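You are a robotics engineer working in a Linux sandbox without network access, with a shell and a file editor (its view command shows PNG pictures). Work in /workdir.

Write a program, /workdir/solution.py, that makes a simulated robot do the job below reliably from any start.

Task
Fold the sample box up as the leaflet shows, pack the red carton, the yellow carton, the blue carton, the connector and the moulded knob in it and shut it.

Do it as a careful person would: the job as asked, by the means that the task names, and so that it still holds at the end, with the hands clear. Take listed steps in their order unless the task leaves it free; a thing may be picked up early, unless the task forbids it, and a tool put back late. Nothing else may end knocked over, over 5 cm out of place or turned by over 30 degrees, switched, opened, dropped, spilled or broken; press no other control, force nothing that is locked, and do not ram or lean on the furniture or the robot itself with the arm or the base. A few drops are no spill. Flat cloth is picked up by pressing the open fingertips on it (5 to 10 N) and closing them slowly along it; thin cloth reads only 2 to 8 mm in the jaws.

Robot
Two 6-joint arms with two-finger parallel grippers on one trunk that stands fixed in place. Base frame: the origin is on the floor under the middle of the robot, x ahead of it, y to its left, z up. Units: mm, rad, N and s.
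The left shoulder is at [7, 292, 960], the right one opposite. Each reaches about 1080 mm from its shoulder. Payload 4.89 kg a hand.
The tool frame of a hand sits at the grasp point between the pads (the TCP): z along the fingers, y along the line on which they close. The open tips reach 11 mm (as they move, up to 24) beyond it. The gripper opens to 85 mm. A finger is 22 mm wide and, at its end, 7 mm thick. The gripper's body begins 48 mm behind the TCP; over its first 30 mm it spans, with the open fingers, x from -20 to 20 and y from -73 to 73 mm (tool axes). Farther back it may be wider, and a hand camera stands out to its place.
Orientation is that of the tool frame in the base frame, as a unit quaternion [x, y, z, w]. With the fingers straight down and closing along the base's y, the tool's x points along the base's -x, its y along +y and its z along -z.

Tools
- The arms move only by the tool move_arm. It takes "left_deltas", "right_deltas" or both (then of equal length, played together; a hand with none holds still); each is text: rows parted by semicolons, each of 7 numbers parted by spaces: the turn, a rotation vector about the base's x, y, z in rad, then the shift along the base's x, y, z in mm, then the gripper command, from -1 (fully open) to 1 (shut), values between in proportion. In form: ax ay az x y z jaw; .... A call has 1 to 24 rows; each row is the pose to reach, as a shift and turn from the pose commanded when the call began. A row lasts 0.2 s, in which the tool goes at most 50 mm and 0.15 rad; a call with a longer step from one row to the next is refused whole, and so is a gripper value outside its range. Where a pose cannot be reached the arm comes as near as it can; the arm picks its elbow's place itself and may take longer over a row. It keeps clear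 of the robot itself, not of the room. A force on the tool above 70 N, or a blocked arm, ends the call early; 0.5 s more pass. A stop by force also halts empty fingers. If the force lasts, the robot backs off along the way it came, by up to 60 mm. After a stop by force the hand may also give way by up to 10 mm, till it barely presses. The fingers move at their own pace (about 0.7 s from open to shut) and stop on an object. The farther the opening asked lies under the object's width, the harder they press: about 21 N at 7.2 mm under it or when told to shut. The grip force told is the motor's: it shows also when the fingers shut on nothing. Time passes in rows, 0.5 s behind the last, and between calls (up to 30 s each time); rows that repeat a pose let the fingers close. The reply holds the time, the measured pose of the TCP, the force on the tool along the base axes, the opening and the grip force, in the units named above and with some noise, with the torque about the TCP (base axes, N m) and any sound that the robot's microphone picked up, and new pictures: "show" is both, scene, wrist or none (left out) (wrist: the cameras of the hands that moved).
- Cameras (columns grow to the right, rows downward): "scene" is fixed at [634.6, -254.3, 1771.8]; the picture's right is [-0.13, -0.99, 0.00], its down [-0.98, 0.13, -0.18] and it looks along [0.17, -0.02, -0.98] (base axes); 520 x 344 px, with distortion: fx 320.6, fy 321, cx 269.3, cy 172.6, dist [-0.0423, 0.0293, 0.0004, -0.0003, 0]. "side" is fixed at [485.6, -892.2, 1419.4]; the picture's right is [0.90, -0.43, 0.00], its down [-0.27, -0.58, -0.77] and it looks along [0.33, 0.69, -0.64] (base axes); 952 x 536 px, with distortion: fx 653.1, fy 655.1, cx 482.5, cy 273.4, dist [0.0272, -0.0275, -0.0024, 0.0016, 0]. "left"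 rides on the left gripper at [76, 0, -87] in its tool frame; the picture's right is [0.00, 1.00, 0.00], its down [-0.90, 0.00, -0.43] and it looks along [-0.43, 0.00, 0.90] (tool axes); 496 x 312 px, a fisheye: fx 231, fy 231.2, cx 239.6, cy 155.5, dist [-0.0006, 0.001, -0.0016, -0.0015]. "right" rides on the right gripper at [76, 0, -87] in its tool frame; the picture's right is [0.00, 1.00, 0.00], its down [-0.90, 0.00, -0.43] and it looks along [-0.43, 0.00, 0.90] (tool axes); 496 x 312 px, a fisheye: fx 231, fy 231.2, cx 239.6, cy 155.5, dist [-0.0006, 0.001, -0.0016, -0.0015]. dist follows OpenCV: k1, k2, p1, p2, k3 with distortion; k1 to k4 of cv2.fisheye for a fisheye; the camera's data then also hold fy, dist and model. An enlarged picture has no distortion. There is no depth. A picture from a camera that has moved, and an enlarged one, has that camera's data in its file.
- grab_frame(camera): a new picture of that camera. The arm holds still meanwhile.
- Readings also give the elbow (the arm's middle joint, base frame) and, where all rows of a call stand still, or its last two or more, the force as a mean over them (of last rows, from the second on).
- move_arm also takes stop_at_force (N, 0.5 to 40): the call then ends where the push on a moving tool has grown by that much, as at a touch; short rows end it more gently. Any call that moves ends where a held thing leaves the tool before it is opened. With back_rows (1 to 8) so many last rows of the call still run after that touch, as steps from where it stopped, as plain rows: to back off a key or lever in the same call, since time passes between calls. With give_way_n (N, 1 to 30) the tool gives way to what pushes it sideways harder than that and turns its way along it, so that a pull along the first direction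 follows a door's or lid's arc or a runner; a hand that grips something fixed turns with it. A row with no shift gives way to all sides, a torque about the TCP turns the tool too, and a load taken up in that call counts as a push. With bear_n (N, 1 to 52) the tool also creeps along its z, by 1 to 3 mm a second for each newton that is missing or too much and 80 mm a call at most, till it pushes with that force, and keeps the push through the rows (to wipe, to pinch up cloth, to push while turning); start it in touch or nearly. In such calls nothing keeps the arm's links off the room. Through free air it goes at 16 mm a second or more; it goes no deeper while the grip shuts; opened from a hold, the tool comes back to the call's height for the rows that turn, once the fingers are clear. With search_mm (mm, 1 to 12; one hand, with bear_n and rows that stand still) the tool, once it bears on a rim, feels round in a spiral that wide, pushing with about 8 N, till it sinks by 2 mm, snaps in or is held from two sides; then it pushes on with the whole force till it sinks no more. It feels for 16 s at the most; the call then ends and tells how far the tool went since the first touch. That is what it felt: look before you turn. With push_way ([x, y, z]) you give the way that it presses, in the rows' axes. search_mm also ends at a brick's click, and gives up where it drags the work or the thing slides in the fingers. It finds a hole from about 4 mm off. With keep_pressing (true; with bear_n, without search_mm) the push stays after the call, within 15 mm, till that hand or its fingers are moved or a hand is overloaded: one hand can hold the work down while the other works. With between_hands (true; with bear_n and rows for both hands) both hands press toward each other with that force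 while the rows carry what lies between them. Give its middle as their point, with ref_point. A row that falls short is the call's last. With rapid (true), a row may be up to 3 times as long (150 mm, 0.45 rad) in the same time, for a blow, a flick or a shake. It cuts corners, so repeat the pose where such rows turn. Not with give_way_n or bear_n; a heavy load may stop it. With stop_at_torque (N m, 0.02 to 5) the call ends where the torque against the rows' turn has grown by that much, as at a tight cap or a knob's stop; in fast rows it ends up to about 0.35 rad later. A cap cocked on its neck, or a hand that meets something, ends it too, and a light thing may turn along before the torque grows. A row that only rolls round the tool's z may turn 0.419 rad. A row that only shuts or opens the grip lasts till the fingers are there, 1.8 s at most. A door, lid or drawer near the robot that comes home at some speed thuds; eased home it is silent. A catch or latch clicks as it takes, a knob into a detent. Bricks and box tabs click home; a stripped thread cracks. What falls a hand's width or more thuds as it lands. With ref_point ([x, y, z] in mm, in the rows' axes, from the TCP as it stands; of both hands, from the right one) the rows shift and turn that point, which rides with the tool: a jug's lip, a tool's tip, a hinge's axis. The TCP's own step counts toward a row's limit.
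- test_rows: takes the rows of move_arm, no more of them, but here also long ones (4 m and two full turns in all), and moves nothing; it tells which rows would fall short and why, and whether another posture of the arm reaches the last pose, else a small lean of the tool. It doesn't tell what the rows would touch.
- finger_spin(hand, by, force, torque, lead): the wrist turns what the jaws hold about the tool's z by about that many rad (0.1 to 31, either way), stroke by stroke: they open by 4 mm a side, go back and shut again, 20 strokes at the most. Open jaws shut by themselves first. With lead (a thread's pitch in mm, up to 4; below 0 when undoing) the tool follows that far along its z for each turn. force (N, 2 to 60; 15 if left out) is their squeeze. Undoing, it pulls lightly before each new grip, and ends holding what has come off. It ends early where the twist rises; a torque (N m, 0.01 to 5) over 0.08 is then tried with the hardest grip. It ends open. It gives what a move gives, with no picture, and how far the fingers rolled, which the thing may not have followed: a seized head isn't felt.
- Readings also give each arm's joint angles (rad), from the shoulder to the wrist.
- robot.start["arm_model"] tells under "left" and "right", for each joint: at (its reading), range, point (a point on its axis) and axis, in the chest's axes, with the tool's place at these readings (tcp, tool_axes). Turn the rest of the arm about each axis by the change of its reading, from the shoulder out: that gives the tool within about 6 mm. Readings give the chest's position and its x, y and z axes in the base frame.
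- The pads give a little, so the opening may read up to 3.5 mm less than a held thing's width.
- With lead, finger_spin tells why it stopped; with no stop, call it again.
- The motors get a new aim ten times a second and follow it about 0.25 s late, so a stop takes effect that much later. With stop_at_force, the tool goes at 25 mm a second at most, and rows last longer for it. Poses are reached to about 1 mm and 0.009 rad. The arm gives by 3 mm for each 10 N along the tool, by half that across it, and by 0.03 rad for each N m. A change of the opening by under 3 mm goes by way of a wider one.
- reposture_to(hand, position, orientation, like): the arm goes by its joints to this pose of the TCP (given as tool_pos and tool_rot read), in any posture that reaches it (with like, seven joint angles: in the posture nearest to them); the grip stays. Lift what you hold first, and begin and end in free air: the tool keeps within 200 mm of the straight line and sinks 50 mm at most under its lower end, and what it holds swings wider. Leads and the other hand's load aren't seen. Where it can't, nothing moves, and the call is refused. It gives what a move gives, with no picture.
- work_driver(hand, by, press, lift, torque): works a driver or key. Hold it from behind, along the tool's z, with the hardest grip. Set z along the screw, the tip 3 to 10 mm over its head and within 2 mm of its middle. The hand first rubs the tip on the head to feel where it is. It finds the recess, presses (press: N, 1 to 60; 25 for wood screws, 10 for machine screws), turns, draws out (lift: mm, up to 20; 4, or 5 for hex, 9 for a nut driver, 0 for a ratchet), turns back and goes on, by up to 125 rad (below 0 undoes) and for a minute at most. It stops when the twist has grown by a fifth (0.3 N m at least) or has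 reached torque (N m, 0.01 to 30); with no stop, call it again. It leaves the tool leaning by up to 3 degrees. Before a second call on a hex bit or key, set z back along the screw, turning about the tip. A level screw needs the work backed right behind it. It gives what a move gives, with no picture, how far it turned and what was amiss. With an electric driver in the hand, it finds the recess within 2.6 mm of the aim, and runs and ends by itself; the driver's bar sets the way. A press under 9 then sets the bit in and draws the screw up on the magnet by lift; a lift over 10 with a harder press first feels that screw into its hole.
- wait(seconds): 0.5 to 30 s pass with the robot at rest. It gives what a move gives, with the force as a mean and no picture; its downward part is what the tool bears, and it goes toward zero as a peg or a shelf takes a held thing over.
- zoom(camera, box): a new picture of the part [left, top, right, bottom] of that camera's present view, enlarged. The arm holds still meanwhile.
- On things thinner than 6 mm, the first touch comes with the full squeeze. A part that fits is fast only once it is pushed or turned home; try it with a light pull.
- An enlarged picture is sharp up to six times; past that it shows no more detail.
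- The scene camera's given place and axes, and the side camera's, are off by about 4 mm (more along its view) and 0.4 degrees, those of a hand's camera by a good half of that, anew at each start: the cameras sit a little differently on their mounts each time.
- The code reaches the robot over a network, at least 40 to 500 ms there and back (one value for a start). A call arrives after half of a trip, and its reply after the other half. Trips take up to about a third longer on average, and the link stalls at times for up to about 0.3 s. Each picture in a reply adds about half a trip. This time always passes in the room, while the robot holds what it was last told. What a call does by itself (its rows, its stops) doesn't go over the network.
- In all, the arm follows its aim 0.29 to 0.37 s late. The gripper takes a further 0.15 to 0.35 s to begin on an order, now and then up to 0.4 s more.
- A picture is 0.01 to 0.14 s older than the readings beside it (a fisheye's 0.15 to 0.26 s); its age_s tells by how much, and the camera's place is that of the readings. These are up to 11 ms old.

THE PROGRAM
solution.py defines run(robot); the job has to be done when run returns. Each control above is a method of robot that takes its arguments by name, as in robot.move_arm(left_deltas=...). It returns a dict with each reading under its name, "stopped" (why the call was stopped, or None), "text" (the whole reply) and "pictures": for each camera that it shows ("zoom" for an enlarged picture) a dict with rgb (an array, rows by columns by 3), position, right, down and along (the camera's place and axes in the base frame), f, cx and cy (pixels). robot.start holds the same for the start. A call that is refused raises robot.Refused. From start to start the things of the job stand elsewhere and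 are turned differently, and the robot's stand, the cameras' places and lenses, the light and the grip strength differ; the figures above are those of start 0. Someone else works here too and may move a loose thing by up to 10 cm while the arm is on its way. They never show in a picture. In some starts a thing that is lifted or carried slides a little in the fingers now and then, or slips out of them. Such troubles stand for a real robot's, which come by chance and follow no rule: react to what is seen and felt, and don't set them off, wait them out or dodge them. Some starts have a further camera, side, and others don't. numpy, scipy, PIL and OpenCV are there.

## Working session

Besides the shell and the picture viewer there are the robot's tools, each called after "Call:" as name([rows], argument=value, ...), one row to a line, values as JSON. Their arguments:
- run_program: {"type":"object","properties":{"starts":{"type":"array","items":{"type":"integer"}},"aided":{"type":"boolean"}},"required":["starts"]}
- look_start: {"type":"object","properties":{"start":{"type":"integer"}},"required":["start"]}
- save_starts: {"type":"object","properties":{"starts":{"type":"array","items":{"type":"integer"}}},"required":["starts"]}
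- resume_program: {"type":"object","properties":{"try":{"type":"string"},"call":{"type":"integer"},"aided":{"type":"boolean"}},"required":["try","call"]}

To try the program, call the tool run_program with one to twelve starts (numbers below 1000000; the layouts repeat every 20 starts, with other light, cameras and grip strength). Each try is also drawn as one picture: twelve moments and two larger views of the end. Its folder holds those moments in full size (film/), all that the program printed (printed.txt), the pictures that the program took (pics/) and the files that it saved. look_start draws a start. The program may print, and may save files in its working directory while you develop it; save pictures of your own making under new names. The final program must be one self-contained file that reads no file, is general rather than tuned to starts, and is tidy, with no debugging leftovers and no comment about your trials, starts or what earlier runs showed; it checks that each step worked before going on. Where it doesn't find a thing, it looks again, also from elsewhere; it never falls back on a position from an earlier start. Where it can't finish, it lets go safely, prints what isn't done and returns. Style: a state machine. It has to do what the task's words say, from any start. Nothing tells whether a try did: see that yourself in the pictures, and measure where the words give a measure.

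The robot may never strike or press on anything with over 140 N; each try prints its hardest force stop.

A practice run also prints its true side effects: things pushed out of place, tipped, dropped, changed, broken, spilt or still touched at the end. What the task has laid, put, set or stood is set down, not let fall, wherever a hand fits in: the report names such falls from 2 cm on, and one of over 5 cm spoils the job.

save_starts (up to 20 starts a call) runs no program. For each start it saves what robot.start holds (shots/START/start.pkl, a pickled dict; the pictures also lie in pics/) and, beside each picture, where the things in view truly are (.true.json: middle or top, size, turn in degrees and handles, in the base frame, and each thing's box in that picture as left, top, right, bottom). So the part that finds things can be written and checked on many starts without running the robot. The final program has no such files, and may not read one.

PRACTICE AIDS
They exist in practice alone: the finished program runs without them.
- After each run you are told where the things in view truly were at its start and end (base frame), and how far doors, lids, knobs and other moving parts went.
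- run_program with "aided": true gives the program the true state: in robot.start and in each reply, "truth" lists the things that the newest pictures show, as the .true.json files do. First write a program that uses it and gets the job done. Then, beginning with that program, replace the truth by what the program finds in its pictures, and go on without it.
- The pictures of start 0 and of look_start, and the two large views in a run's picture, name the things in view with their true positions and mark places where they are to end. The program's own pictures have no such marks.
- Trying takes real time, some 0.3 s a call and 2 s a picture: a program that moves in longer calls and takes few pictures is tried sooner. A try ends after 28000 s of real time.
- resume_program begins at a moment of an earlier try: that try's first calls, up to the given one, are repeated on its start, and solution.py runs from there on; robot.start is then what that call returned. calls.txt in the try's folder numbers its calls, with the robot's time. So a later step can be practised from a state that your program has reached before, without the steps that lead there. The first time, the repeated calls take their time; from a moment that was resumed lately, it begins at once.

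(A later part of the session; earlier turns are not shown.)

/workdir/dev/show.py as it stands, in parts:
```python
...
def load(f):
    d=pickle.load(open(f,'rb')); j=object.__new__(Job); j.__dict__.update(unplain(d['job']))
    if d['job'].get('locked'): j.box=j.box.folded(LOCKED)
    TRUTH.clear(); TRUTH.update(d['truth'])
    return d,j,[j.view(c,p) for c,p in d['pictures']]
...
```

```bash
cd /workdir && cp solution_056.py solution.py; for s in 602 604 607; do echo == $s; awk '/pack$/{p=1} p' runs/059_start$s/log.txt | grep '^##' | grep -v 'search.*q0.[5-9].*err \[ *-\?[01]\.' | cut -c1-210 | sed 's/  */ /g' | head -50; done
```

```text
== 602
## ---- call 138 t399 pack
## 140 search v45 left q0.46 red carton [875.3 149.4 739.6] size (42, 30, 17) err [-0.7 -0.6] 0 tilt 0
## 140 fit v46 q0.46 red carton [875.4 149.3 739.6] size (42, 30, 17) err [-0.6 -0.7] 0 tilt 0
## 141 fit v47 q0.54 red carton [874.8 151.1 739.6] size (42, 30, 17) err [-1.2 1.1] -1 tilt 0
## INJECT drop red carton row 8 of 25 [-124.8 -92.5 56. ]
## SETBACK Setback('injected drop') [1713, 1504, 1745, 1417, 1760]
## ---- call 149 t430 pack
## 150 look v48 q0.76 err [ 0.2 -0.3] -0.8 z739.6 | seen Ls89 Rs89 LF89 RF89 LB88 RB88 fw89 wt89 iw89 bw37 tk34 Lw91 Rw88 | true Ls89 Rs89 LF90 RF90 LB93 RB91 fw89 wt87 iw92 bw37 tk40 Lw90 Rw89 cpu0.2
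## 152 search v49 left q0.48 red carton [749.2 250. 739.6] size (42, 30, 17) err [-0.8 1. ] 1 tilt 0
## 152 fit v50 q0.48 red carton [749.1 250.2 739.6] size (42, 30, 17) err [-0.9 1.2] 1 tilt 0
## 153 fit v51 q0.61 red carton [749.4 249.9 739.6] size (42, 30, 17) err [-0.6 0.9] -1 tilt 0
## ---- call 161 t465 pack
## 162 look v52 q0.74 err [-0.2 -0.6] -0.8 z739.6 | seen Ls89 Rs89 LF89 RF89 LB88 RB88 fw89 wt89 iw89 bw37 tk36 Lw91 Rw88 | true Ls89 Rs89 LF90 RF90 LB93 RB91 fw89 wt87 iw92 bw37 tk40 Lw90 Rw89 cpu0.2
## 164 fit v54 q0.64 red carton [614.6 280.9 742.6] size (42, 30, 17) err [-0.4 -1.1] 0 tilt 0
## 165 search v55 left q0.46 yellow carton [916.1 304.7 739.6] size (42, 30, 17) err [ 0.1 -0.3] 1 tilt 0
## 165 fit v56 q0.46 yellow carton [916.1 304.6 739.6] size (42, 30, 17) err [ 0.1 -0.4] 1 tilt 0
## 166 fit v57 q0.58 yellow carton [915.9 305.2 739.6] size (42, 30, 17) err [-0.1 0.2] -1 tilt 0
## INJECT drop yellow carton row 10 of 19 [-77.9 -58.8 56. ]
## SETBACK Setback('injected drop') [1713, 1504, 1745, 1417, 1760]
## ---- call 174 t497 pack
## 175 look v58 q0.73 err [ 0.4 -0.4] -0.7 z739.6 | seen Ls89 Rs89 LF89 RF89 LB88 RB88 fw89 wt89 iw89 bw37 tk36 Lw91 Rw88 | true Ls89 Rs89 LF90 RF90 LB93 RB91 fw89 wt87 iw92 bw37 tk40 Lw90 Rw89 cpu0.2
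## 177 fit v60 q0.62 red carton [614.6 280.8 742.6] size (42, 30, 17) err [-0.4 -1.2] 0 tilt 0
## 178 search v61 left q0.28 yellow carton [762. 328.1 739.6] size (30, 17, 42) err [10. 7.1] -87 tilt 180
## 178 fit v62 q0.34 yellow carton [757.1 321.7 739.6] size (42, 30, 17) err [5.1 0.7] 48 tilt 180
## 179 fit v63 q0.59 yellow carton [751.4 321.4 739.6] size (42, 30, 17) err [-0.6 0.4] 1 tilt 180
## ---- call 187 t534 pack
## 188 look v64 q0.71 err [-0.2 -0.7] -0.7 z739.6 | seen Ls89 Rs89 LF89 RF89 LB88 RB88 fw89 wt89 iw89 bw37 tk35 Lw92 Rw88 | true Ls89 Rs89 LF90 RF90 LB93 RB91 fw89 wt87 iw92 bw37 tk40 Lw90 Rw89 cpu0.2
## 190 fit v66 q0.62 red carton [614.8 280.9 742.6] size (42, 30, 17) err [-0.2 -1.1] 0 tilt 0
## 190 fit v68 q0.73 yellow carton [597.5 328.2 742.6] size (42, 30, 17) err [-0.5 0.2] 1 tilt 180
## 191 search v69 left q0.42 blue carton [835.1 339.1 739.6] size (42, 30, 17) err [0.1 0.1] 1 tilt 0
## 191 fit v70 q0.42 blue carton [835.1 339. 739.6] size (42, 30, 17) err [ 0.1 -0. ] 1 tilt 0
## 192 fit v71 q0.54 blue carton [834.6 340.1 739.6] size (42, 30, 17) err [-0.4 1.1] -1 tilt 0
## INJECT drop blue carton row 13 of 20 [ 6.9 -28.2 56. ]
## SETBACK Setback('injected drop') [1713, 1504, 1745, 1417, 1760]
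## ---- call 200 t567 pack
## 201 look v72 q0.71 err [-0.1 -0.6] -0.7 z739.6 | seen Ls89 Rs89 LF89 RF89 LB88 RB88 fw89 wt89 iw89 bw37 tk35 Lw92 Rw88 | true Ls89 Rs89 LF90 RF90 LB93 RB91 fw89 wt87 iw92 bw37 tk40 Lw90 Rw89 cpu0.2
## 203 fit v74 q0.64 red carton [614.9 280.4 742.6] size (42, 30, 17) err [-0.1 -1.6] 0 tilt 0
## 203 fit v76 q0.75 yellow carton [597.8 327.6 742.6] size (42, 30, 17) err [-0.2 -0.4] 1 tilt 180
## 204 search v77 left q0.03 blue carton [982.5 455.5 739.6] size (42, 17, 30) err [335.5 112.5] 80 tilt 0
## 206 search v78 scene q0.37 blue carton [646. 344. 739.6] size (42, 30, 17) err [-1. 1.] 2 tilt 0
## 207 fit v80 q0.72 blue carton [647.4 343.2 742.6] size (42, 30, 17) err [0.4 0.2] 0 tilt 0
## 208 fit v81 q0.77 blue carton [647.2 342.9 742.6] size (42, 30, 17) err [ 0.2 -0.1] 0 tilt 0
## SETBACK Setback('a finger has met something at the blue carton') [1713, 1495, 1405]
## ---- call 212 t599 pack
## 213 look v82 q0.72 err [-0.1 -0.9] -0.1 z739.6 | seen Ls89 Rs89 LF89 RF89 LB88 RB88 fw89 wt89 iw89 bw36 tk35 Lw92 Rw89 | true Ls89 Rs89 LF90 RF90 LB93 RB91 fw89 wt89 iw90 bw36 tk40 Lw90 Rw89 cpu0.2
## 215 fit v84 q0.65 red carton [599.9 265.1 742.6] size (42, 30, 17) err [-0.1 -0.9] 0 tilt 0
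## 215 fit v86 q0.75 yellow carton [583.1 312.7 742.6] size (42, 30, 17) err [ 0.1 -0.3] -1 tilt 180
## 215 fit v88 q0.70 blue carton [633.7 327.8 742.6] size (42, 30, 17) err [1.7 0.8] -1 tilt 0
## 216 fit v90 q0.70 blue carton [632.6 327.4 742.6] size (42, 30, 17) err [0.6 0.4] 1 tilt 0
## 217 fit v91 q0.79 blue carton [632.8 326.6 742.6] size (42, 30, 17) err [ 0.8 -0.4] 1 tilt 0
== 604
## ---- call 135 t398 pack
## 137 fit v46 q0.65 red carton [ 697.2 -573.8 739.6] size (42, 30, 17) err [1.2 0.2] 1 tilt 0
## 138 fit v47 q0.72 red carton [ 696.7 -573.4 739.6] size (42, 30, 17) err [0.7 0.6] 1 tilt 0
## INJECT drop red carton row 16 of 18 [49. 20. 56.]
## SETBACK Setback('injected drop') [1713, 1504, 1745, 1417, 1760]
## ---- call 146 t428 pack
## 147 look v48 q0.80 err [0.9 0.1] -0.2 z739.6 | seen Ls89 Rs89 LF89 RF89 LB90 RB88 fw89 wt89 iw89 bw38 tk37 Lw93 Rw88 | true Ls89 Rs89 LF90 RF90 LB93 RB89 fw89 wt84 iw95 bw38 tk42 Lw92 Rw86 cpu0.2
## 149 search v49 right q0.04 red carton [ 832.2 -715.9 739.6] size (30, 17, 42) err [ 175.2 -538.9] 32 tilt 0
## 151 search v50 scene q0.46 red carton [ 657.3 -176. 739.6] size (42, 30, 17) err [0.3 1. ] 0 tilt 0
## 152 fit v52 q0.65 red carton [ 657.7 -176.9 742.6] size (42, 30, 17) err [0.7 0.1] 0 tilt 0
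## 153 fit v53 q0.70 red carton [ 656.5 -175.8 742.6] size (42, 30, 17) err [-0.5 1.2] 0 tilt 0
## ---- call 161 t465 pack
## 162 look v54 q0.73 err [ 0.6 -0.5] 0.7 z739.6 | seen Ls89 Rs89 LF89 RF89 LB90 RB88 fw89 wt89 iw89 bw38 tk37 Lw93 Rw88 | true Ls89 Rs89 LF90 RF90 LB93 RB89 fw89 wt84 iw95 bw39 tk42 Lw92 Rw86 cpu0.2
## 164 fit v56 q0.70 red carton [ 654.9 -169.1 742.6] size (42, 30, 17) err [0.9 0.9] 0 tilt 0
## 165 fit v58 q0.59 yellow carton [ 950.3 -558.4 739.6] size (42, 30, 17) err [ 1.3 -0.4] 2 tilt 0
## 166 fit v59 q0.68 yellow carton [ 950.1 -558.1 739.6] size (42, 30, 17) err [ 1.1 -0.1] 0 tilt 0
## INJECT drop yellow carton row 17 of 19 [-0. 20. 56.]
## SETBACK Setback('injected drop') [1713, 1504, 1745, 1417, 1760]
## ---- call 174 t498 pack
## 175 look v60 q0.78 err [ 0.8 -0.6] 0.8 z739.6 | seen Ls89 Rs89 LF89 RF89 LB90 RB88 fw89 wt89 iw89 bw38 tk37 Lw93 Rw88 | true Ls89 Rs89 LF90 RF90 LB93 RB89 fw89 wt84 iw95 bw39 tk42 Lw92 Rw86 cpu0.2
## 177 fit v62 q0.72 red carton [ 654.8 -169. 742.6] size (42, 30, 17) err [0.8 1. ] 0 tilt 0
## 178 search v63 right q0.03 yellow carton [1091.2 -693.1 739.6] size (42, 17, 30) err [ 430.2 -466.1] -19 tilt 0
## 180 search v64 scene q0.34 yellow carton [ 661.1 -226. 739.6] size (42, 30, 17) err [0.1 1. ] -1 tilt 0
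## 181 search v65 right q0.76 yellow carton [ 663.6 -226.4 739.6] size (42, 30, 17) err [2.6 0.6] -1 tilt 0
## 181 fit v66 q0.73 yellow carton [ 662.6 -226.6 742.6] size (42, 30, 17) err [1.6 0.4] -1 tilt 0
## 182 fit v67 q0.70 yellow carton [ 660.7 -222.3 742.6] size (42, 30, 17) err [-0.3 4.7] 1 tilt 0
## ---- call 190 t538 pack
## 191 look v68 q0.74 err [ 0.9 -0.6] -0.3 z739.6 | seen Ls89 Rs89 LF89 RF89 LB90 RB88 fw89 wt89 iw89 bw38 tk37 Lw93 Rw88 | true Ls89 Rs89 LF90 RF90 LB93 RB89 fw89 wt84 iw95 bw39 tk42 Lw92 Rw86 cpu0.2
## 193 fit v70 q0.67 red carton [ 654.8 -169.1 742.6] size (42, 30, 17) err [0.8 0.9] 0 tilt 0
## 193 fit v72 q0.72 yellow carton [ 658.5 -222.8 742.6] size (42, 30, 17) err [0.5 0.2] 0 tilt 0
## 194 search v73 right q0.48 blue carton [ 838.8 -489.9 739.6] size (42, 30, 17) err [ 0.8 -0.9] 1 tilt 0
## 194 fit v74 q0.48 blue carton [ 839. -489.8 739.6] size (42, 30, 17) err [ 1. -0.8] 1 tilt 0
## 195 fit v75 q0.02 blue carton [ 829.7 -482. 739.6] size (42, 30, 17) err [ 68.7 -17. ] 89 tilt 0
## SETBACK Setback('the blue carton has moved') [1713, 1495, 1398]
## ---- call 196 t558 pack
## 197 look v76 q0.78 err [ 1.2 -1.1] -0.1 z739.6 | seen Ls89 Rs89 LF89 RF89 LB90 RB88 fw89 wt89 iw89 bw37 tk37 Lw93 Rw89 | true Ls89 Rs89 LF90 RF90 LB93 RB89 fw89 wt84 iw95 bw39 tk42 Lw92 Rw86 cpu0.2
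## 199 fit v78 q0.66 red carton [ 654.7 -168.8 742.6] size (42, 30, 17) err [0.7 1.2] 0 tilt 0
## 199 fit v80 q0.73 yellow carton [ 658.6 -222.6 742.6] size (42, 30, 17) err [0.6 0.4] 0 tilt 0
## 200 search v81 right q0.41 blue carton [ 744. -460.3 739.6] size (42, 30, 17) err [ 0. -1.3] -1 tilt 0
## 200 fit v82 q0.41 blue carton [ 744. -460.1 739.6] size (42, 30, 17) err [ 0. -1.1] -1 tilt 0
## 201 fit v83 q0.72 blue carton [ 744. -460.9 739.6] size (42, 30, 17) err [ 0. -1.9] -1 tilt 0
## INJECT drop blue carton row 20 of 31 [-83.7 -11.8 56. ]
## SETBACK Setback('injected drop') [1713, 1504, 1745, 1417, 1760]
## ---- call 209 t594 pack
## 210 look v84 q0.81 err [ 1.2 -0.9] -0.1 z739.6 | seen Ls89 Rs89 LF89 RF89 LB90 RB88 fw89 wt89 iw89 bw38 tk36 Lw93 Rw89 | true Ls89 Rs89 LF90 RF90 LB93 RB89 fw89 wt84 iw95 bw39 tk42 Lw92 Rw86 cpu0.2
## 212 fit v86 q0.69 red carton [ 654.7 -168.7 742.6] size (42, 30, 17) err [0.7 1.3] 0 tilt 0
## 212 fit v88 q0.75 yellow carton [ 658.7 -223.2 742.6] size (42, 30, 17) err [ 0.7 -0.2] 0 tilt 0
## 213 search v89 right q0.04 blue carton [ 885.8 -591.9 739.6] size (42, 30, 17) err [ 214.8 -298.9] -1 tilt 90
## 216 search v91 right q0.63 blue carton [ 673.1 -293.2 739.6] size (42, 17, 30) err [ 2.1 -0.2] 1 tilt 90
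## 216 fit v92 q0.61 blue carton [ 672.2 -293.4 742.6] size (42, 17, 30) err [ 1.2 -0.4] 1 tilt 90
== 607
## ---- call 135 t415 pack
## 137 fit v46 q0.72 red carton [ 835.3 -491. 739.8] size (42, 30, 17) err [ 0.3 -0. ] -0 tilt 0
## 138 fit v47 q0.67 red carton [ 835.3 -492.2 739.8] size (42, 30, 17) err [ 0.3 -1.2] -0 tilt 0
## INJECT drop red carton row 10 of 25 [-87.5 -77.5 56. ]
## SETBACK Setback('injected drop') [1713, 1504, 1745, 1417, 1760]
## ---- call 146 t447 pack
## 147 look v48 q0.76 err [0.1 0.5] -0.2 z739.8 | seen Ls89 Rs89 LF89 RF89 LB88 RB88 fw89 wt89 iw89 bw38 tk38 Lw93 Rw89 | true Ls89 Rs89 LF90 RF90 LB94 RB92 fw89 wt84 iw96 bw38 tk43 Lw90 Rw89 cpu0.2
## 149 search v49 right q0.06 red carton [ 970.7 -647.6 739.8] size (30, 17, 42) err [ 207.7 -400.6] -25 tilt 90
## 152 fit v52 q0.63 red carton [ 763.7 -247.3 739.8] size (42, 17, 30) err [ 0.7 -0.3] 0 tilt 90
## 153 fit v53 q0.59 red carton [ 764. -247.1 739.8] size (42, 17, 30) err [ 1. -0.1] -1 tilt 90
## ---- call 161 t486 pack
## 162 look v54 q0.80 err [ 0.8 -0.1] 0.3 z739.8 | seen Ls89 Rs89 LF89 RF89 LB88 RB88 fw89 wt89 iw89 bw38 tk38 Lw93 Rw89 | true Ls89 Rs89 LF90 RF90 LB94 RB92 fw89 wt83 iw96 bw39 tk43 Lw90 Rw89 cpu0.2
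## 164 fit v56 q0.67 red carton [ 654.8 -143.1 742.8] size (42, 17, 30) err [0.8 0.9] 0 tilt 90
## 165 fit v58 q0.76 yellow carton [ 654.2 -489.7 739.8] size (42, 30, 17) err [ 1.2 -0.7] -1 tilt 0
## 166 fit v59 q0.74 yellow carton [ 654. -490.5 739.8] size (42, 30, 17) err [ 1. -1.5] -1 tilt 0
## INJECT drop yellow carton row 18 of 25 [-38.9 14.4 56. ]
## SETBACK Setback('injected drop') [1713, 1504, 1745, 1417, 1760]
## ---- call 174 t522 pack
## 175 look v60 q0.81 err [ 0.8 -0.5] 0.2 z739.8 | seen Ls89 Rs89 LF89 RF89 LB88 RB88 fw89 wt89 iw89 bw38 tk37 Lw93 Rw89 | true Ls89 Rs89 LF90 RF90 LB94 RB92 fw89 wt83 iw96 bw39 tk43 Lw90 Rw89 cpu0.2
## 177 fit v62 q0.67 red carton [ 654.6 -142.9 742.8] size (42, 17, 30) err [0.6 1.1] 0 tilt 90
## 178 search v63 right q0.07 yellow carton [ 590. -556.9 739.8] size (42, 17, 30) err [ -69. -322.9] -54 tilt 0
## 180 search v64 scene q0.29 yellow carton [ 657.3 -234.7 739.8] size (42, 30, 17) err [-1.7 -0.7] -1 tilt 0
## 181 fit v66 q0.85 yellow carton [ 660.1 -233.3 742.8] size (42, 30, 17) err [1.1 0.7] -1 tilt 0
## 182 fit v67 q0.70 yellow carton [ 658.5 -233.5 742.8] size (42, 30, 17) err [-0.5 0.5] -1 tilt 0
## ---- call 190 t563 pack
## 191 look v68 q0.82 err [ 0.9 -0.1] 0.3 z739.8 | seen Ls89 Rs89 LF89 RF89 LB88 RB88 fw89 wt89 iw89 bw38 tk38 Lw93 Rw89 | true Ls89 Rs89 LF90 RF90 LB94 RB92 fw89 wt83 iw96 bw39 tk43 Lw90 Rw89 cpu0.2
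## 193 fit v70 q0.66 red carton [ 654.9 -143. 742.8] size (42, 17, 30) err [-0.1 1. ] -2 tilt 90
## 193 fit v72 q0.87 yellow carton [ 655.6 -192.9 742.8] size (42, 30, 17) err [0.6 0.1] 1 tilt 0
## 194 fit v74 q0.56 blue carton [ 896.5 -422. 739.8] size (42, 30, 17) err [0.5 0. ] -1 tilt 0
## 195 fit v75 q0.68 blue carton [ 896.8 -422.3 739.8] size (42, 30, 17) err [ 0.8 -0.3] -1 tilt 0
## INJECT drop blue carton row 7 of 22 [-127.9 -97. 56. ]
## SETBACK Setback('injected drop') [1713, 1504, 1745, 1417, 1760]
## ---- call 203 t596 pack
## 204 look v76 q0.78 err [ 0.8 -0.1] 0.2 z739.8 | seen Ls89 Rs89 LF89 RF89 LB88 RB88 fw89 wt89 iw89 bw38 tk39 Lw93 Rw89 | true Ls89 Rs89 LF90 RF90 LB94 RB92 fw89 wt83 iw96 bw39 tk43 Lw90 Rw89 cpu0.2
## 206 fit v78 q0.67 red carton [ 654.8 -143. 742.8] size (42, 17, 30) err [-0.2 1. ] -2 tilt 90
## 206 fit v80 q0.87 yellow carton [ 655.6 -192.8 742.8] size (42, 30, 17) err [0.6 0.2] 1 tilt 0
## 207 fit v82 q0.52 blue carton [ 766.9 -321.4 739.8] size (42, 30, 17) err [-0.1 1.6] -0 tilt 0
## 208 fit v83 q0.67 blue carton [ 767.9 -323.3 739.8] size (42, 30, 17) err [ 0.9 -0.3] 1 tilt 0
## ---- call 216 t633 pack
## 217 look v84 q0.81 err [ 1. -0.3] 0.3 z739.8 | seen Ls89 Rs89 LF89 RF89 LB88 RB88 fw89 wt89 iw89 bw38 tk38 Lw93 Rw89 | true Ls89 Rs89 LF90 RF90 LB94 RB92 fw89 wt83 iw96 bw39 tk43 Lw90 Rw89 cpu0.2
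## 219 fit v86 q0.67 red carton [ 654.8 -143.4 742.8] size (42, 17, 30) err [-0.2 0.6] -2 tilt 90
## 219 fit v88 q0.84 yellow carton [ 655.5 -193.4 742.8] size (42, 30, 17) err [ 0.5 -0.4] 1 tilt 0
## 219 fit v90 q0.68 blue carton [ 654.3 -245.2 742.8] size (42, 30, 17) err [ 0.3 -0.2] 1 tilt 0
## 220 fit v92 q0.58 connector [828.5 9.7 739.8] size (46, 18, 17) err [-0.5 -0.3] 1 tilt 0
## 221 fit v93 q0.70 connector [829. 9.7 739.8] size (46, 18, 17) err [-0. -0.3] -0 tilt 0
## INJECT drop connector row 11 of 16 [ 58.5 -48.1 56. ]
## SETBACK Setback('injected drop') [1713, 1504, 1745, 1417, 1760]
## ---- call 229 t667 pack
## 230 look v94 q0.82 err [0.9 0. ] 0.3 z739.8 | seen Ls89 Rs89 LF89 RF89 LB88 RB88 fw89 wt89 iw89 bw38 tk38 Lw93 Rw89 | true Ls89 Rs89 LF90 RF90 LB94 RB92 fw89 wt83 iw96 bw39 tk43 Lw90 Rw89 cpu0.2
## 232 fit v96 q0.65 red carton [ 654.9 -142.9 742.8] size (42, 17, 30) err [-0.1 1.1] 0 tilt 90
```

```bash
cd /workdir && show(){ awk -v a=$2 -v b=$3 '/^[0-9]+ /{n=$1} n>=a && n<=b' runs/059_start$1/log.txt | sed 's/  */ /g; s/| Ls.*//; s/| seen.*//' | cut -c1-190; }; echo 602; show 602 208 240 | grep -v 'search'; echo 604; show 604 216 240 | grep -v search
```

```text
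602
208 move t 592.3 l p[647.1 342.8 808.2] F[ 0.2 -0.2 -0.4] w50.4 q6 -50 
## 208 fit v81 q0.77 blue carton [647.2 342.9 742.6] size (42, 30, 17) err [ 0.2 -0.1] 0 tilt 0
209 move t 594.7 l p[647.9 344. 770. ] F[1.4 0.3 4. ] w54.3 q6 -51 
210 move t 596.2 l p[648.4 343.5 763.3] F[-0.8 -0.8 3.4] w55.3 q6 -51 stopped in row 4 (left hand): the force on the tool changed by as much as was asked; the commanded pose now lies on the 
## SETBACK Setback('a finger has met something at the blue carton') [1713, 1495, 1405]
211 move t 597.5 l p[647.8 342.2 805.7] F[-0.2 0.2 -1.1] w51.0 q6 -51 
212 move t 599.0 l p[646.5 341.2 913.7] F[-0.3 1.5 0.4] w50.5 q6 -51 r p[ 394.4 -136.2 1006.6] F[-0.5 0.4 0.1] w0.0 q6 23 
## ---- call 212 t599 pack
213 move t 603.7 l p[453.1 362.6 912.9] F[ 0.4 -0.4 -0.7] w0.0 q6 -36 r p[605.5 207.8 914.2] F[-0.9 0. 0.1] w0.0 q6 -75 
## 213 look v82 q0.72 err [-0.1 -0.9] -0.1 z739.6 
214 move t 608.7 r p[ 395.7 -134.8 1005.2] F[-0.2 -0.1 -0.2] w0.0 q6 22 
215 move t 610.8 l p[572.2 322.4 931.1] F[0.3 0.4 0.1] w60.1 q6 -15 
## 215 fit v84 q0.65 red carton [599.9 265.1 742.6] size (42, 30, 17) err [-0.1 -0.9] 0 tilt 0
## 215 fit v86 q0.75 yellow carton [583.1 312.7 742.6] size (42, 30, 17) err [ 0.1 -0.3] -1 tilt 180
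## 215 fit v88 q0.70 blue carton [633.7 327.8 742.6] size (42, 30, 17) err [1.7 0.8] -1 tilt 0
216 move t 613.0 l p[604.7 332.9 930.1] F[ 0.2 -0.6 0.1] w60.1 q6 -14 
## 216 fit v90 q0.70 blue carton [632.6 327.4 742.6] size (42, 30, 17) err [0.6 0.4] 1 tilt 0
217 move t 616.8 l p[632.1 328.1 803.7] F[-0.4 -1. 0.1] w49.6 q6 -49 
## 217 fit v91 q0.79 blue carton [632.8 326.6 742.6] size (42, 30, 17) err [ 0.8 -0.4] 1 tilt 0
218 move t 619.2 l p[634.7 327.3 771.4] F[1.2 1.4 5.5] w54.4 q6 -49 
219 move t 620.7 l p[634.5 327. 762.7] F[ 0.8 -0.5 4.5] w51.9 q6 -49 stopped in row 5 (left hand): the force on the tool changed by as much as was asked; the commanded pose now lies on the r
## SETBACK Setback('a finger has met something at the blue carton') [1713, 1495, 1405]
220 move t 622.1 l p[632.6 326.4 806.6] F[ 0.1 -0.5 -0.3] w50.6 q6 -49 
221 move t 623.4 l p[630.8 325.3 908. ] F[ 0. -0.7 -0.4] w50.6 q6 -49 r p[ 395.9 -134.8 1005.2] F[-0.7 0. -0.1] w0.0 q6 22 
## ---- call 221 t623 pack
222 move t 628.1 l p[437.9 346.5 911.2] F[-0.3 -0.1 1.1] w0.1 q6 -35 r p[587.5 192.8 909.4] F[-0.6 0.8 0.2] w0.0 q6 -75 
## 222 look v92 q0.76 err [ 0.2 -0.2] -0.1 z739.6 
223 move t 633.1 r p[ 395.6 -136.9 1008.3] F[0.5 0.5 1. ] w0.0 q6 23 
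224 move t 635.2 l p[556.5 307. 929.1] F[ 0.4 -0.3 0.4] w60.2 q6 -15 
## 224 fit v94 q0.64 red carton [581.8 248.2 742.6] size (42, 30, 17) err [-0.2 -0.8] -1 tilt 0
## 224 fit v96 q0.76 yellow carton [565.6 296.3 742.6] size (42, 30, 17) err [-0.4 -0.7] 0 tilt 180
## 224 fit v98 q0.74 blue carton [616.8 310.5 742.6] size (42, 30, 17) err [ 1.8 -0.5] 0 tilt 0
225 move t 637.4 l p[588.1 315.8 929.9] F[ 0.1 -0.4 -0.7] w60.2 q6 -14 
## 225 fit v100 q0.68 blue carton [615.5 310.5 742.6] size (42, 30, 17) err [ 0.5 -0.5] 0 tilt 0
226 move t 640.6 l p[613.1 311.5 805.3] F[ 0.3 -0.3 0.7] w50.5 q6 -49 
## 226 fit v101 q0.81 blue carton [615.5 310. 742.6] size (42, 30, 17) err [ 0.5 -1. ] 0 tilt 0
227 move t 643.0 l p[617.6 310.1 772.5] F[2.2 2.1 5.3] w54.0 q6 -49 
228 move t 644.5 l p[616.7 309.3 763.3] F[ 0.9 -0.5 5. ] w55.0 q6 -49 stopped in row 5 (left hand): the force on the tool changed by as much as was asked; the commanded pose now lies on the 
## SETBACK Setback('a finger has met something at the blue carton') [1713, 1495, 1405]
229 move t 646.6 l p[615.7 310.2 807.4] F[-0.3 -0.1 0.5] w51.0 q6 -49 
230 move t 648.0 l p[616. 310. 909.6] F[ 0.9 -0.3 0.4] w50.7 q6 -49 r p[ 396.1 -136.5 1008.4] F[ 0.2 -1. -0.3] w0.0 q6 23 heard: thud, thud, thud, thud 
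## ---- call 230 t648 pack
231 move t 652.7 l p[417.9 328.9 908.3] F[ 0.4 -0.4 0.3] w0.0 q6 -33 r p[568.8 176. 911. ] F[0.1 0.4 0. ] w0.0 q6 -75 
## 231 look v102 q0.13 err [ 6.2 206.1] 2.5 z739.6 
232 move t 661.0 l p[ 409.6 449.5 1069.8] F[0.6 0.4 0. ] w0.0 q6 -27 r p[ 396.7 -136.1 1005.4] F[-0.1 -0.3 -0.3] w0.0 q6 22 
234 move t 666.1 l p[593.6 306.9 910.5] F[ 0. 0.6 -0.4] w0.0 q6 -28 r p[747.6 155.2 910.2] F[ 0. -0.3 0.5] w0.0 q6 -83 
## 234 look v103 q0.19 err [ 12.6 -441.7] 9.9 z739.6 
235 move t 675.0 l p[ 412.8 448.9 1070.9] F[ 0.5 -0.2 -0.6] w0.0 q6 -27 r p[ 392. -137.1 1007.3] F[ 0.2 -0.6 -0.4] w0.0 q6 22 
## SETBACK Setback('the box is not to be seen') [1713, 1481, 985]
237 move t 676.2 l p[ 412.8 448.8 1070.9] F[0.3 0.2 0.7] w0.0 q6 -27 r p[ 392. -137.2 1007.3] F[ 0. -0.5 -0.8] w0.0 q6 22 
## ---- call 237 t676 pack
238 move t 680.9 l p[588.7 317.9 908. ] F[ 0.5 -0.9 0.4] w0.0 q6 -29 r p[741.3 165.4 908. ] F[ 0.8 -0.8 0.2] w0.0 q6 -83 
## 238 look v104 q0.18 err [ 9.2 -439.5] 10.5 z739.6 
239 move t 689.6 l p[ 408.6 447.1 1069.6] F[-0.8 -0.8 -0.4] w0.0 q6 -27 r p[ 398.1 -134. 1009.5] F[-0.3 0.3 0.1] w0.0 q6 22 
604
216 move t 613.5 r p[ 643. -298. 933.8] F[ 0.7 -0.4 -0.5] w60.3 q6 -13 
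## 216 fit v92 q0.61 blue carton [ 672.2 -293.4 742.6] size (42, 17, 30) err [ 1.2 -0.4] 1 tilt 90
217 move t 616.2 r p[ 673. -295.9 804.4] F[-0.3 -0.2 0.7] w36.8 q6 -1 
## 217 fit v93 q0.75 blue carton [ 672. -293.4 742.6] size (42, 17, 30) err [ 1. -0.4] 1 tilt 90
218 move t 618.0 r p[ 670.9 -292.5 780.7] F[-0.9 0.1 0.5] w36.8 q6 -1 
219 move t 620.1 r p[ 671.7 -294.1 748.5] F[0. 0.5 0.3] w36.8 q6 -1 
220 move t 621.9 r p[ 672.1 -294.6 748.4] F[ 0.1 -0.3 0. ] w19.6 q6 -1 
221 move t 626.0 r p[ 656.5 -273.5 801.3] F[-0.2 -0.2 -1.3] w19.6 q6 -89 
222 move t 627.3 r p[ 656.6 -272. 772.7] F[ 0.5 -0.2 0.3] w19.6 q6 -89 
223 move t 629.8 r p[ 656. -270.3 748.3] F[ 0.5 -0.1 1.5] w19.6 q6 -88 stopped in row 8 (right hand): the force on the tool changed by as much as was asked; the commanded pose now lies on th
224 move t 631.8 r p[ 655.9 -270.3 748.7] F[-0.4 -0.6 -0.7] w24.9 q6 -88 
225 move t 633.3 r p[ 657.1 -269.6 915.5] F[-0.3 -0.5 -0.7] w26.0 q6 -88 
## ---- call 225 t633 pack
226 move t 637.0 l p[ 569. -108.9 913.4] F[ 0.1 0.1 -0.8] w0.3 q6 -34 r p[ 570. -328.7 915.1] F[-0.5 -0.2 -1. ] w19.3 q6 -75 
## 226 look v94 q0.41 err [-29.1 64.9] -88.1 z739.6 
227 move t 644.5 l p[441.3 196.2 996. ] F[0.6 0.8 0.3] w0.3 q6 13 
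228 move t 647.8 r p[ 469.7 -371.9 934.8] F[ 0.4 -0.1 -0.2] w60.8 q6 -19 heard: thud, thud, thud, thud 
## 228 fit v96 q0.36 red carton [ 496. -466.5 739.6] size (42, 17, 30) err [ 12. -23.5] -85 tilt 0
229 move t 650.5 r p[ 464.3 -466.9 935.3] F[-1.1 -0.4 0. ] w60.8 q6 -20 
## 229 fit v100 q0.38 red carton [ 544. -546.2 739.6] size (42, 30, 17) err [ 60. -103.2] -75 tilt 0
230 move t 654.3 r p[ 547.7 -545. 802.3] F[ 1.1 -1.1 -0.5] w49.4 q6 4 
## 230 fit v101 q0.40 red carton [ 541.5 -538.6 739.6] size (42, 17, 30) err [ 57.5 -95.6] -80 tilt 0
231 move t 656.0 r p[ 541. -536.9 777.5] F[1.5 0.9 0. ] w37.0 q6 9 
232 move t 658.2 r p[ 541. -538.9 743.7] F[-0.3 0.3 0.7] w37.0 q6 9 
233 move t 659.9 r p[ 541.6 -538.6 743.9] F[-0.7 0.2 -0.6] w0.0 q6 9 
## SETBACK Setback('the red carton is not in the jaws') [1713, 1495, 1408]
234 move t 662.0 r p[ 541.7 -538.6 743.9] F[ 0.9 -0.4 -0.9] w28.7 q6 9 
235 move t 663.4 r p[ 541.5 -539.8 788.2] F[0.8 0.5 0.4] w28.7 q6 9 
236 move t 664.8 l p[441.4 196.2 996.1] F[-0.4 0.1 -0.2] w0.3 q6 13 r p[ 538.4 -539.6 910.8] F[ 0.2 -0.1 -0.2] w28.7 q6 8 
## ---- call 236 t665 pack
237 move t 669.4 l p[ 401.7 -242.5 913.8] F[-0.5 -0.2 -0.3] w0.3 q6 -18 r p[ 405.7 -459.3 919. ] F[ 0. -0.6 -0.8] w0.0 q6 -99 
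## 237 look v102 q0.17 err [241.7 79.9] -31.6 z739.6 
238 move t 676.0 l p[441.6 200.8 992.7] F[-0.5 -0.3 0.5] w0.3 q6 12 r p[ 464.7 -482.6 1043.6] F[ 0.5 0.2 -1. ] w0.0 q6 -29 
240 move t 681.0 l p[ 600.7 -418.7 921.6] F[-0.5 0.1 -0.1] w0.3 q6 -20 r p[ 602.4 -629.1 914.4] F[-0.8 -0.3 0. ] w0.0 q6 -104 
## 240 look v103 q0.28 err [-184.6 -406.1] -35.2 z739.6 
```

```bash
cd /workdir && show(){ awk -v a=$2 -v b=$3 '/^[0-9]+ /{n=$1} n>=a && n<=b' runs/059_start$1/log.txt | sed 's/  */ /g' | cut -c1-250; }; python3 dev/brief.py runs/059_start608/log.txt | cut -c1-900; n=$(grep -m1 'call.* shut$' runs/059_start608/log.txt | awk '{print $4}'); show 608 $n $((n+36)) | sed 's/Ls[0-9]* Rs.*iw[0-9]* //'
```

```text
find@0 {edge q1.00 [ 583.8 -179.2] -89.9}
calibrate@6 q0.82 err [-0.4 -1.6] -0.3 {edge q0.56 [ 590.1 -179.4] -90.2}
make_room@11
sides@16 L.70 @24 L.77 @32 L.70
ears@33 @43 L.70 @54 L.72
front_wall@55 @60 L.65 <76 heard: click, click> @80 L.67
turn_round@81 @87 L.78
lid_flaps@89 @96 L.79 @104 L.77 @112 L.77
back_wall@113 @118 L.84 @126 L.75
pack@127 {INJECT drop red carton row 22 of 34 [-26.6 -34. 56. ]} {SETBACK Setback('injected drop') [1713, 1504, 1745, 1417, 1760]} @139 L.80 search(v47 right red q0.04 err [ 337.1 -445.8] 67) search(v48 scene red q0.41 err [-7.5 1.2] -89) @154 L.71 {INJECT drop yellow carton row 9 of 26 [-100. 5.7 56. ]} {SETBACK Setback('injected drop') [1713, 1504, 1745, 1417, 1760]} @167 L.80 @180 L.78 search(v67 right yellow q0.45 err [-3.6 2.4] -1) fit(v68  yellow q0.46 err [-3.8 2.2] -1) {INJECT drop blue carton row 18 of 20 [-49. 20. 56.]} {SETBACK Setback('injected drop') [1713, 1504, 1745, 1417, 1760]} @193 L.73 search(v75 right yellow q0.45 err [-3.2 2. ] 1) search(v77 right blue q0.06 err [ 343.1 -259.4] 63) search(v78 scene blue q0.32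 err [-0.5 -0.2] 0) fit(v81  blue q0.58 err [-0.3 5.2] 0) {SETBACK Setback('a finger has met something at the blue carton') [1713, 1495, 1405]} @205 L.74 search(
shut@280 L.78 @286 L.80 <303 stopped in row 6 (right hand): the held thing left the tool> @306 L.39(v173 -0.6 -0.7 -0.2) @312 L.65 <323 stopped in row 2 (right hand): the held thing left the tool> @332 L.55 G(v178 65 MOVED [ 65.9 -17.9]) {SETBACK Setback('the box seems to have moved') [1713, 1523, 1000]} @335 L.27(v179 1.4 7.3 -0.5) L.62 @344 L.67 {end call 350 t967} 
    Ls89 Rs89 LF90 RF90 LB94 RB91 fw89 wt85 iw94 bw48 lid29 tk96 Lw71 Rw92
280 move t 766.4 r p[ 645.7 -184.2 937.5] F[ 0.3 -0.1 0.1] w60.1 q6 -12 | bw38 tk47 Lw88 Rw92
## 280 search v159 right q0.77 red carton [ 652.3 -121.5 742.6] size (42, 30, 17) err [0.3 1.5] 0 tilt 0
## 280 fit v160 q0.77 red carton [ 652.3 -121.3 742.6] size (42, 30, 17) err [0.3 1.7] 0 tilt 0
## 280 search v161 right q0.45 yellow carton [ 650.1 -171.9 742.6] size (42, 17, 30) err [-0.9 0.1] 1 tilt 90
## 280 fit v162 q0.45 yellow carton [ 650.3 -171.6 742.6] size (42, 17, 30) err [-0.7 0.4] -1 tilt 90
## 280 search v163 right q0.73 blue carton [ 654.5 -225. 742.6] size (42, 30, 17) err [-0.5 0. ] 0 tilt 0
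## 280 fit v164 q0.73 blue carton [ 654.5 -225. 742.6] size (42, 30, 17) err [-0.5 0. ] 0 tilt 0
## 280 search v165 right q0.51 connector [ 695.2 -144.5 742.6] size (46, 18, 17) err [0.2 0.5] -2 tilt 0
## 280 fit v166 q0.51 connector [ 695.1 -144.3 742.6] size (46, 18, 17) err [0.1 0.7] -2 tilt 0
## 280 search v167 right q0.49 moulded knob [ 698.8 -199.1 742.6] size (32, 32, 16) err [2.8 0.9] 0 tilt 0
## 280 fit v168 q0.49 moulded knob [ 699. -199.2 742.6] size (32, 32, 16) err [3. 0.8] 0 tilt 0
## ---- call 280 t766 shut
281 move t 770.6 l p[569.2 -66.6 915.3] F[0.9 0.5 0.1] w0.0 q6 -38 r p[ 569. -279.8 914.2] F[0.2 0.2 0. ] w0.0 q6 -69 | bw38 tk47 Lw88 Rw92
## 281 look v169 q0.78 err [-0. 0.2] -0.1 z739.6 | seen bw38 tk47 Lw88 Rw92 cpu0.2
282 move t 775.0 l p[428.4 183.2 973.1] F[ 0.4 -0.2 -0.2] w0.0 q6 15 r p[ 734.8 -171.1 800.6] F[-0.5 -0.1 0. ] w26.0 q6 -80 | tk47 Lw88 Rw92
## 282 guard v170 gain -2093 ok true shift [ 0. -0.2]
283 move t 777.6 r p[ 734.5 -173.8 764.5] F[-0.3 0.5 -0.3] w9.6 q6 -81 | tk47 Lw88 Rw92
284 move t 779.6 r p[ 817.9 -170.6 766.2] F[-0.7 -0.8 -1.4] w9.6 q6 -81 | tk47 Lw88 Rw92
285 move t 782.0 r p[ 817.7 -170.6 766.1] F[ 1. -0.4 0.8] w26.2 q6 -81 | tk47 Lw88 Rw92
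286 move t 783.5 r p[ 817. -170. 916.6] F[0. 0.3 0.9] w26.2 q6 -81 | tk47 Lw88 Rw92
## ---- call 286 t784 shut
287 move t 787.1 l p[654.1 -62.8 915.4] F[0. 0.6 0.2] w0.0 q6 -41 r p[ 651.7 -279. 917.5] F[-0.8 0.4 0.3] w0.0 q6 -69 | bw37 tk47 Lw88 Rw92
## 287 look v171 q0.80 err [-0.2 -0.3] -0.2 z739.6 | seen bw37 tk47 Lw88 Rw92 cpu0.2
288 move t 790.9 l p[ 817.8 -121.9 799. ] F[ 0.9 0.1 -0.1] w29.7 q6 -68 r p[ 581. -168.9 914.6] F[ 0.7 -0.1 -0.7] w60.2 q6 -80 | bw37 tk47 Lw88 Rw92
## 288 guard v172 gain -1489 ok true shift [0.1 0.3]
289 move t 792.9 l p[ 817.5 -121.2 773.3] F[ 0. -0.4 1.2] w9.3 q6 -69 | bw37 tk47 Lw88 Rw92
290 move t 798.1 r p[ 768.8 -171.3 857.9] F[-0.9 0.4 2.7] w49.8 q6 -82 | bw90 lid42 tk47 Lw88 Rw95
291 move t 800.5 l p[827.8 -30.7 821.2] F[-0.1 0. 0.3] w20.6 q6 -77 | bw91 lid42 tk50 Lw88 Rw92
292 move t 804.7 l p[644.5 29.1 799.3] F[0.4 0.4 0.1] w69.9 q6 24 r p[ 789.5 -170.9 818.3] F[-0.7 -0.4 5.7] w64.6 q6 -81 | bw91 lid44 tk127 Lw86 Rw92
293 move t 806.8 l p[ 678.7 -148.3 770.6] F[-0.6 -0.1 0.1] w69.9 q6 34 | bw91 lid44 tk127 Lw86 Rw92
294 move t 808.6 r p[ 786.3 -169.3 814.4] F[-3.6 0.6 9.2] w64.1 q6 -81 | bw90 lid44 tk150 Lw85 Rw92
295 move t 810.6 r p[ 785.4 -169.1 815.6] F[-3.9 -1.3 10.7] w58.4 q6 -81 | bw90 lid44 tk153 Lw84 Rw92
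296 move t 812.5 r p[ 785.3 -169.2 816.7] F[-4.5 0.4 15.3] w55.2 q6 -82 | bw90 lid44 tk159 Lw83 Rw92
297 move t 814.2 r p[ 784.4 -169. 818.2] F[-3.1 -0.4 15.4] w52.5 q6 -82 | bw91 lid44 tk161 Lw82 Rw92
298 move t 816.5 r p[ 787.5 -168. 812.3] F[-7.4 0.3 26.6] w56.8 q6 -83 | bw90 lid45 tk157 Lw75 Rw92
299 move t 818.5 r p[ 790.4 -168.2 808.6] F[ 0.8 1.7 29.3] w61.3 q6 -82 | bw90 lid45 tk150 Lw71 Rw92
300 move t 820.5 r p[ 791.6 -168.8 804. ] F[ 4. 2.1 20.6] w70.6 q6 -81 | bw89 lid46 tk145 Lw72 Rw92
301 move t 822.9 r p[ 798. -169.1 799.4] F[ 5. -1.4 21.2] w77.0 q6 -80 | bw82 lid54 tk130 Lw73 Rw92
302 wait t 826.5 l p[ 678.5 -148. 770.8] F[0.5 0.4 0.2] w69.9 q6 34 r p[ 797.6 -168.9 799.3] F[ 3.9 -0.2 20.7] w77.0 q6 -80 | bw80 lid54 tk129 Lw72 Rw92
303 move t 828.3 r p[ 795.5 -273.4 870.2] F[-0.2 0.3 -0.3] w51.8 q6 -88 stopped in row 6 (right hand): the held thing left the tool; the commanded pose is now the measured one | bw54 lid30 tk93 Lw73 Rw92
304 move t 829.5 r p[ 793.7 -325.2 909.9] F[-0.5 -0.9 0.3] w51.7 q6 -93 | bw50 lid29 tk93 Lw73 Rw92
305 move t 831.5 l p[647. 30.7 869.2] F[ 0.2 -0.1 -0.3] w69.9 q6 24 | bw50 lid29 tk93 Lw73 Rw92
306 wait t 836.1 l p[647.2 30.8 869.4] F[0.2 0.5 0.6] w69.9 q6 24 r p[ 794. -325.5 909.8] F[0.8 0. 0.2] w51.7 q6 -93 | bw50 lid29 tk93 Lw73 Rw92
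## ---- call 306 t836 shut
307 move t 839.9 l p[718.7 -61.1 899.2] F[ 0.7 0.6 -0.6] w0.0 q6 -44 r p[ 717.3 -274.6 899.1] F[-0.6 0. 0.5] w0.0 q6 -69 | bw50 lid29 tk93 Lw73 Rw92
## 307 look v173 q0.39 err [-0.6 -0.7] -0.2 z739.6 | seen bw50 lid29 tk93 Lw73 Rw92 cpu4.3
308 move t 848.3 l p[429.7 180.9 971.7] F[0. 0.2 0.1] w0.0 q6 15 r p[ 932.4 -247.6 800.4] F[ 0.9 -0.8 -0.1] w25.7 q6 -94 | lid29 tk93 Lw73 Rw92
## 308 guard v174 gain -261 ok true shift [0.6 0.7]
309 move t 851.0 r p[ 929.7 -253.7 764. ] F[-0.1 -0.5 0.9] w9.3 q6 -95 | lid29 tk93 Lw73 Rw92
310 move t 853.5 r p[ 816.3 -174.8 764.7] F[ 0.2 -0.3 1.7] w9.3 q6 -81 | lid29 tk93 Lw73 Rw92
311 move t 855.9 r p[ 816.4 -174.8 765.7] F[-0.5 0.7 0.3] w26.7 q6 -81 | lid29 tk93 Lw73 Rw92
312 move t 857.5 r p[ 816.5 -176.4 909.3] F[ 0. 0. -0.2] w26.7 q6 -81 | bw49 lid28 tk93 Lw73 Rw92
## ---- call 312 t858 shut
313 move t 861.0 l p[700.8 -62.3 912.5] F[ 0.7 0.4 -0.4] w0.0 q6 -43 r p[ 703.3 -278.6 910.3] F[ 0.6 0.4 -0.6] w0.0 q6 -69 | bw49 lid28 tk93 Lw73 Rw92
## 313 look v175 q0.65 err [-0.1 0.8] -0.7 z739.6 | seen bw49 lid28 tk93 Lw73 Rw92 cpu2.5
314 move t 867.5 l p[ 818.2 -122.8 795.6] F[ 0.2 -0.3 -0.6] w29.8 q6 -69 r p[ 650.6 -171. 954. ] F[-0.3 0.3 0.5] w60.4 q6 -81 | bw49 lid28 tk93 Lw73 Rw92
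## 314 guard v176 gain -1069 ok true shift [ 0.1 -0.8]
315 move t 869.6 l p[ 818.4 -125.3 771.9] F[-0.1 -1.2 2.2] w9.7 q6 -69 | bw48 lid28 tk93 Lw73 Rw92
316 move t 873.4 r p[ 767.9 -169.7 858.9] F[-1.5 0.2 2. ] w49.4 q6 -81 | bw89 lid44 tk93 Lw73 Rw95
```

```bash
cd /workdir && python3 - <<'P'
from PIL import Image, ImageDraw
import glob,re,pickle,numpy as np
out=Image.new('RGB',(4*400,2*330))
items=[(600,None),(602,81),(603,None),(605,None),(607,None),(608,None),(612,None),(604,93)]
for i,(s,v) in enumerate(items):
    d='runs/059_start%d/'%s
    if v is None:
        L=open(d+'log.txt').read().split('\n'); last=None; vs=[]
        for l in L:
            m=re.match(r'## \d+ fit v(\d+)',l)
            if m: last=int(m[1])
            if 'SETBACK' in l and ('met something' in l or 'has moved' in l or 'not in the jaws' in l): vs.append(last)
        v=vs[0] if s in(607,612,603) else vs[-1]
    f=glob.glob(d+'v%03d_*.pkl'%v)[0]; D=pickle.load(open(f,'rb'))
    im=Image.fromarray(D['pictures'][0][1]['rgb']).crop((60,0,440,312)).resize((400,330))
    ImageDraw.Draw(im).text((5,5),'%d v%d'%(s,v),fill=(255,0,255)); out.paste(im,(i%4*400,i//4*330))
out.save('/tmp/m.png')
P
```

```text
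(no output)
```

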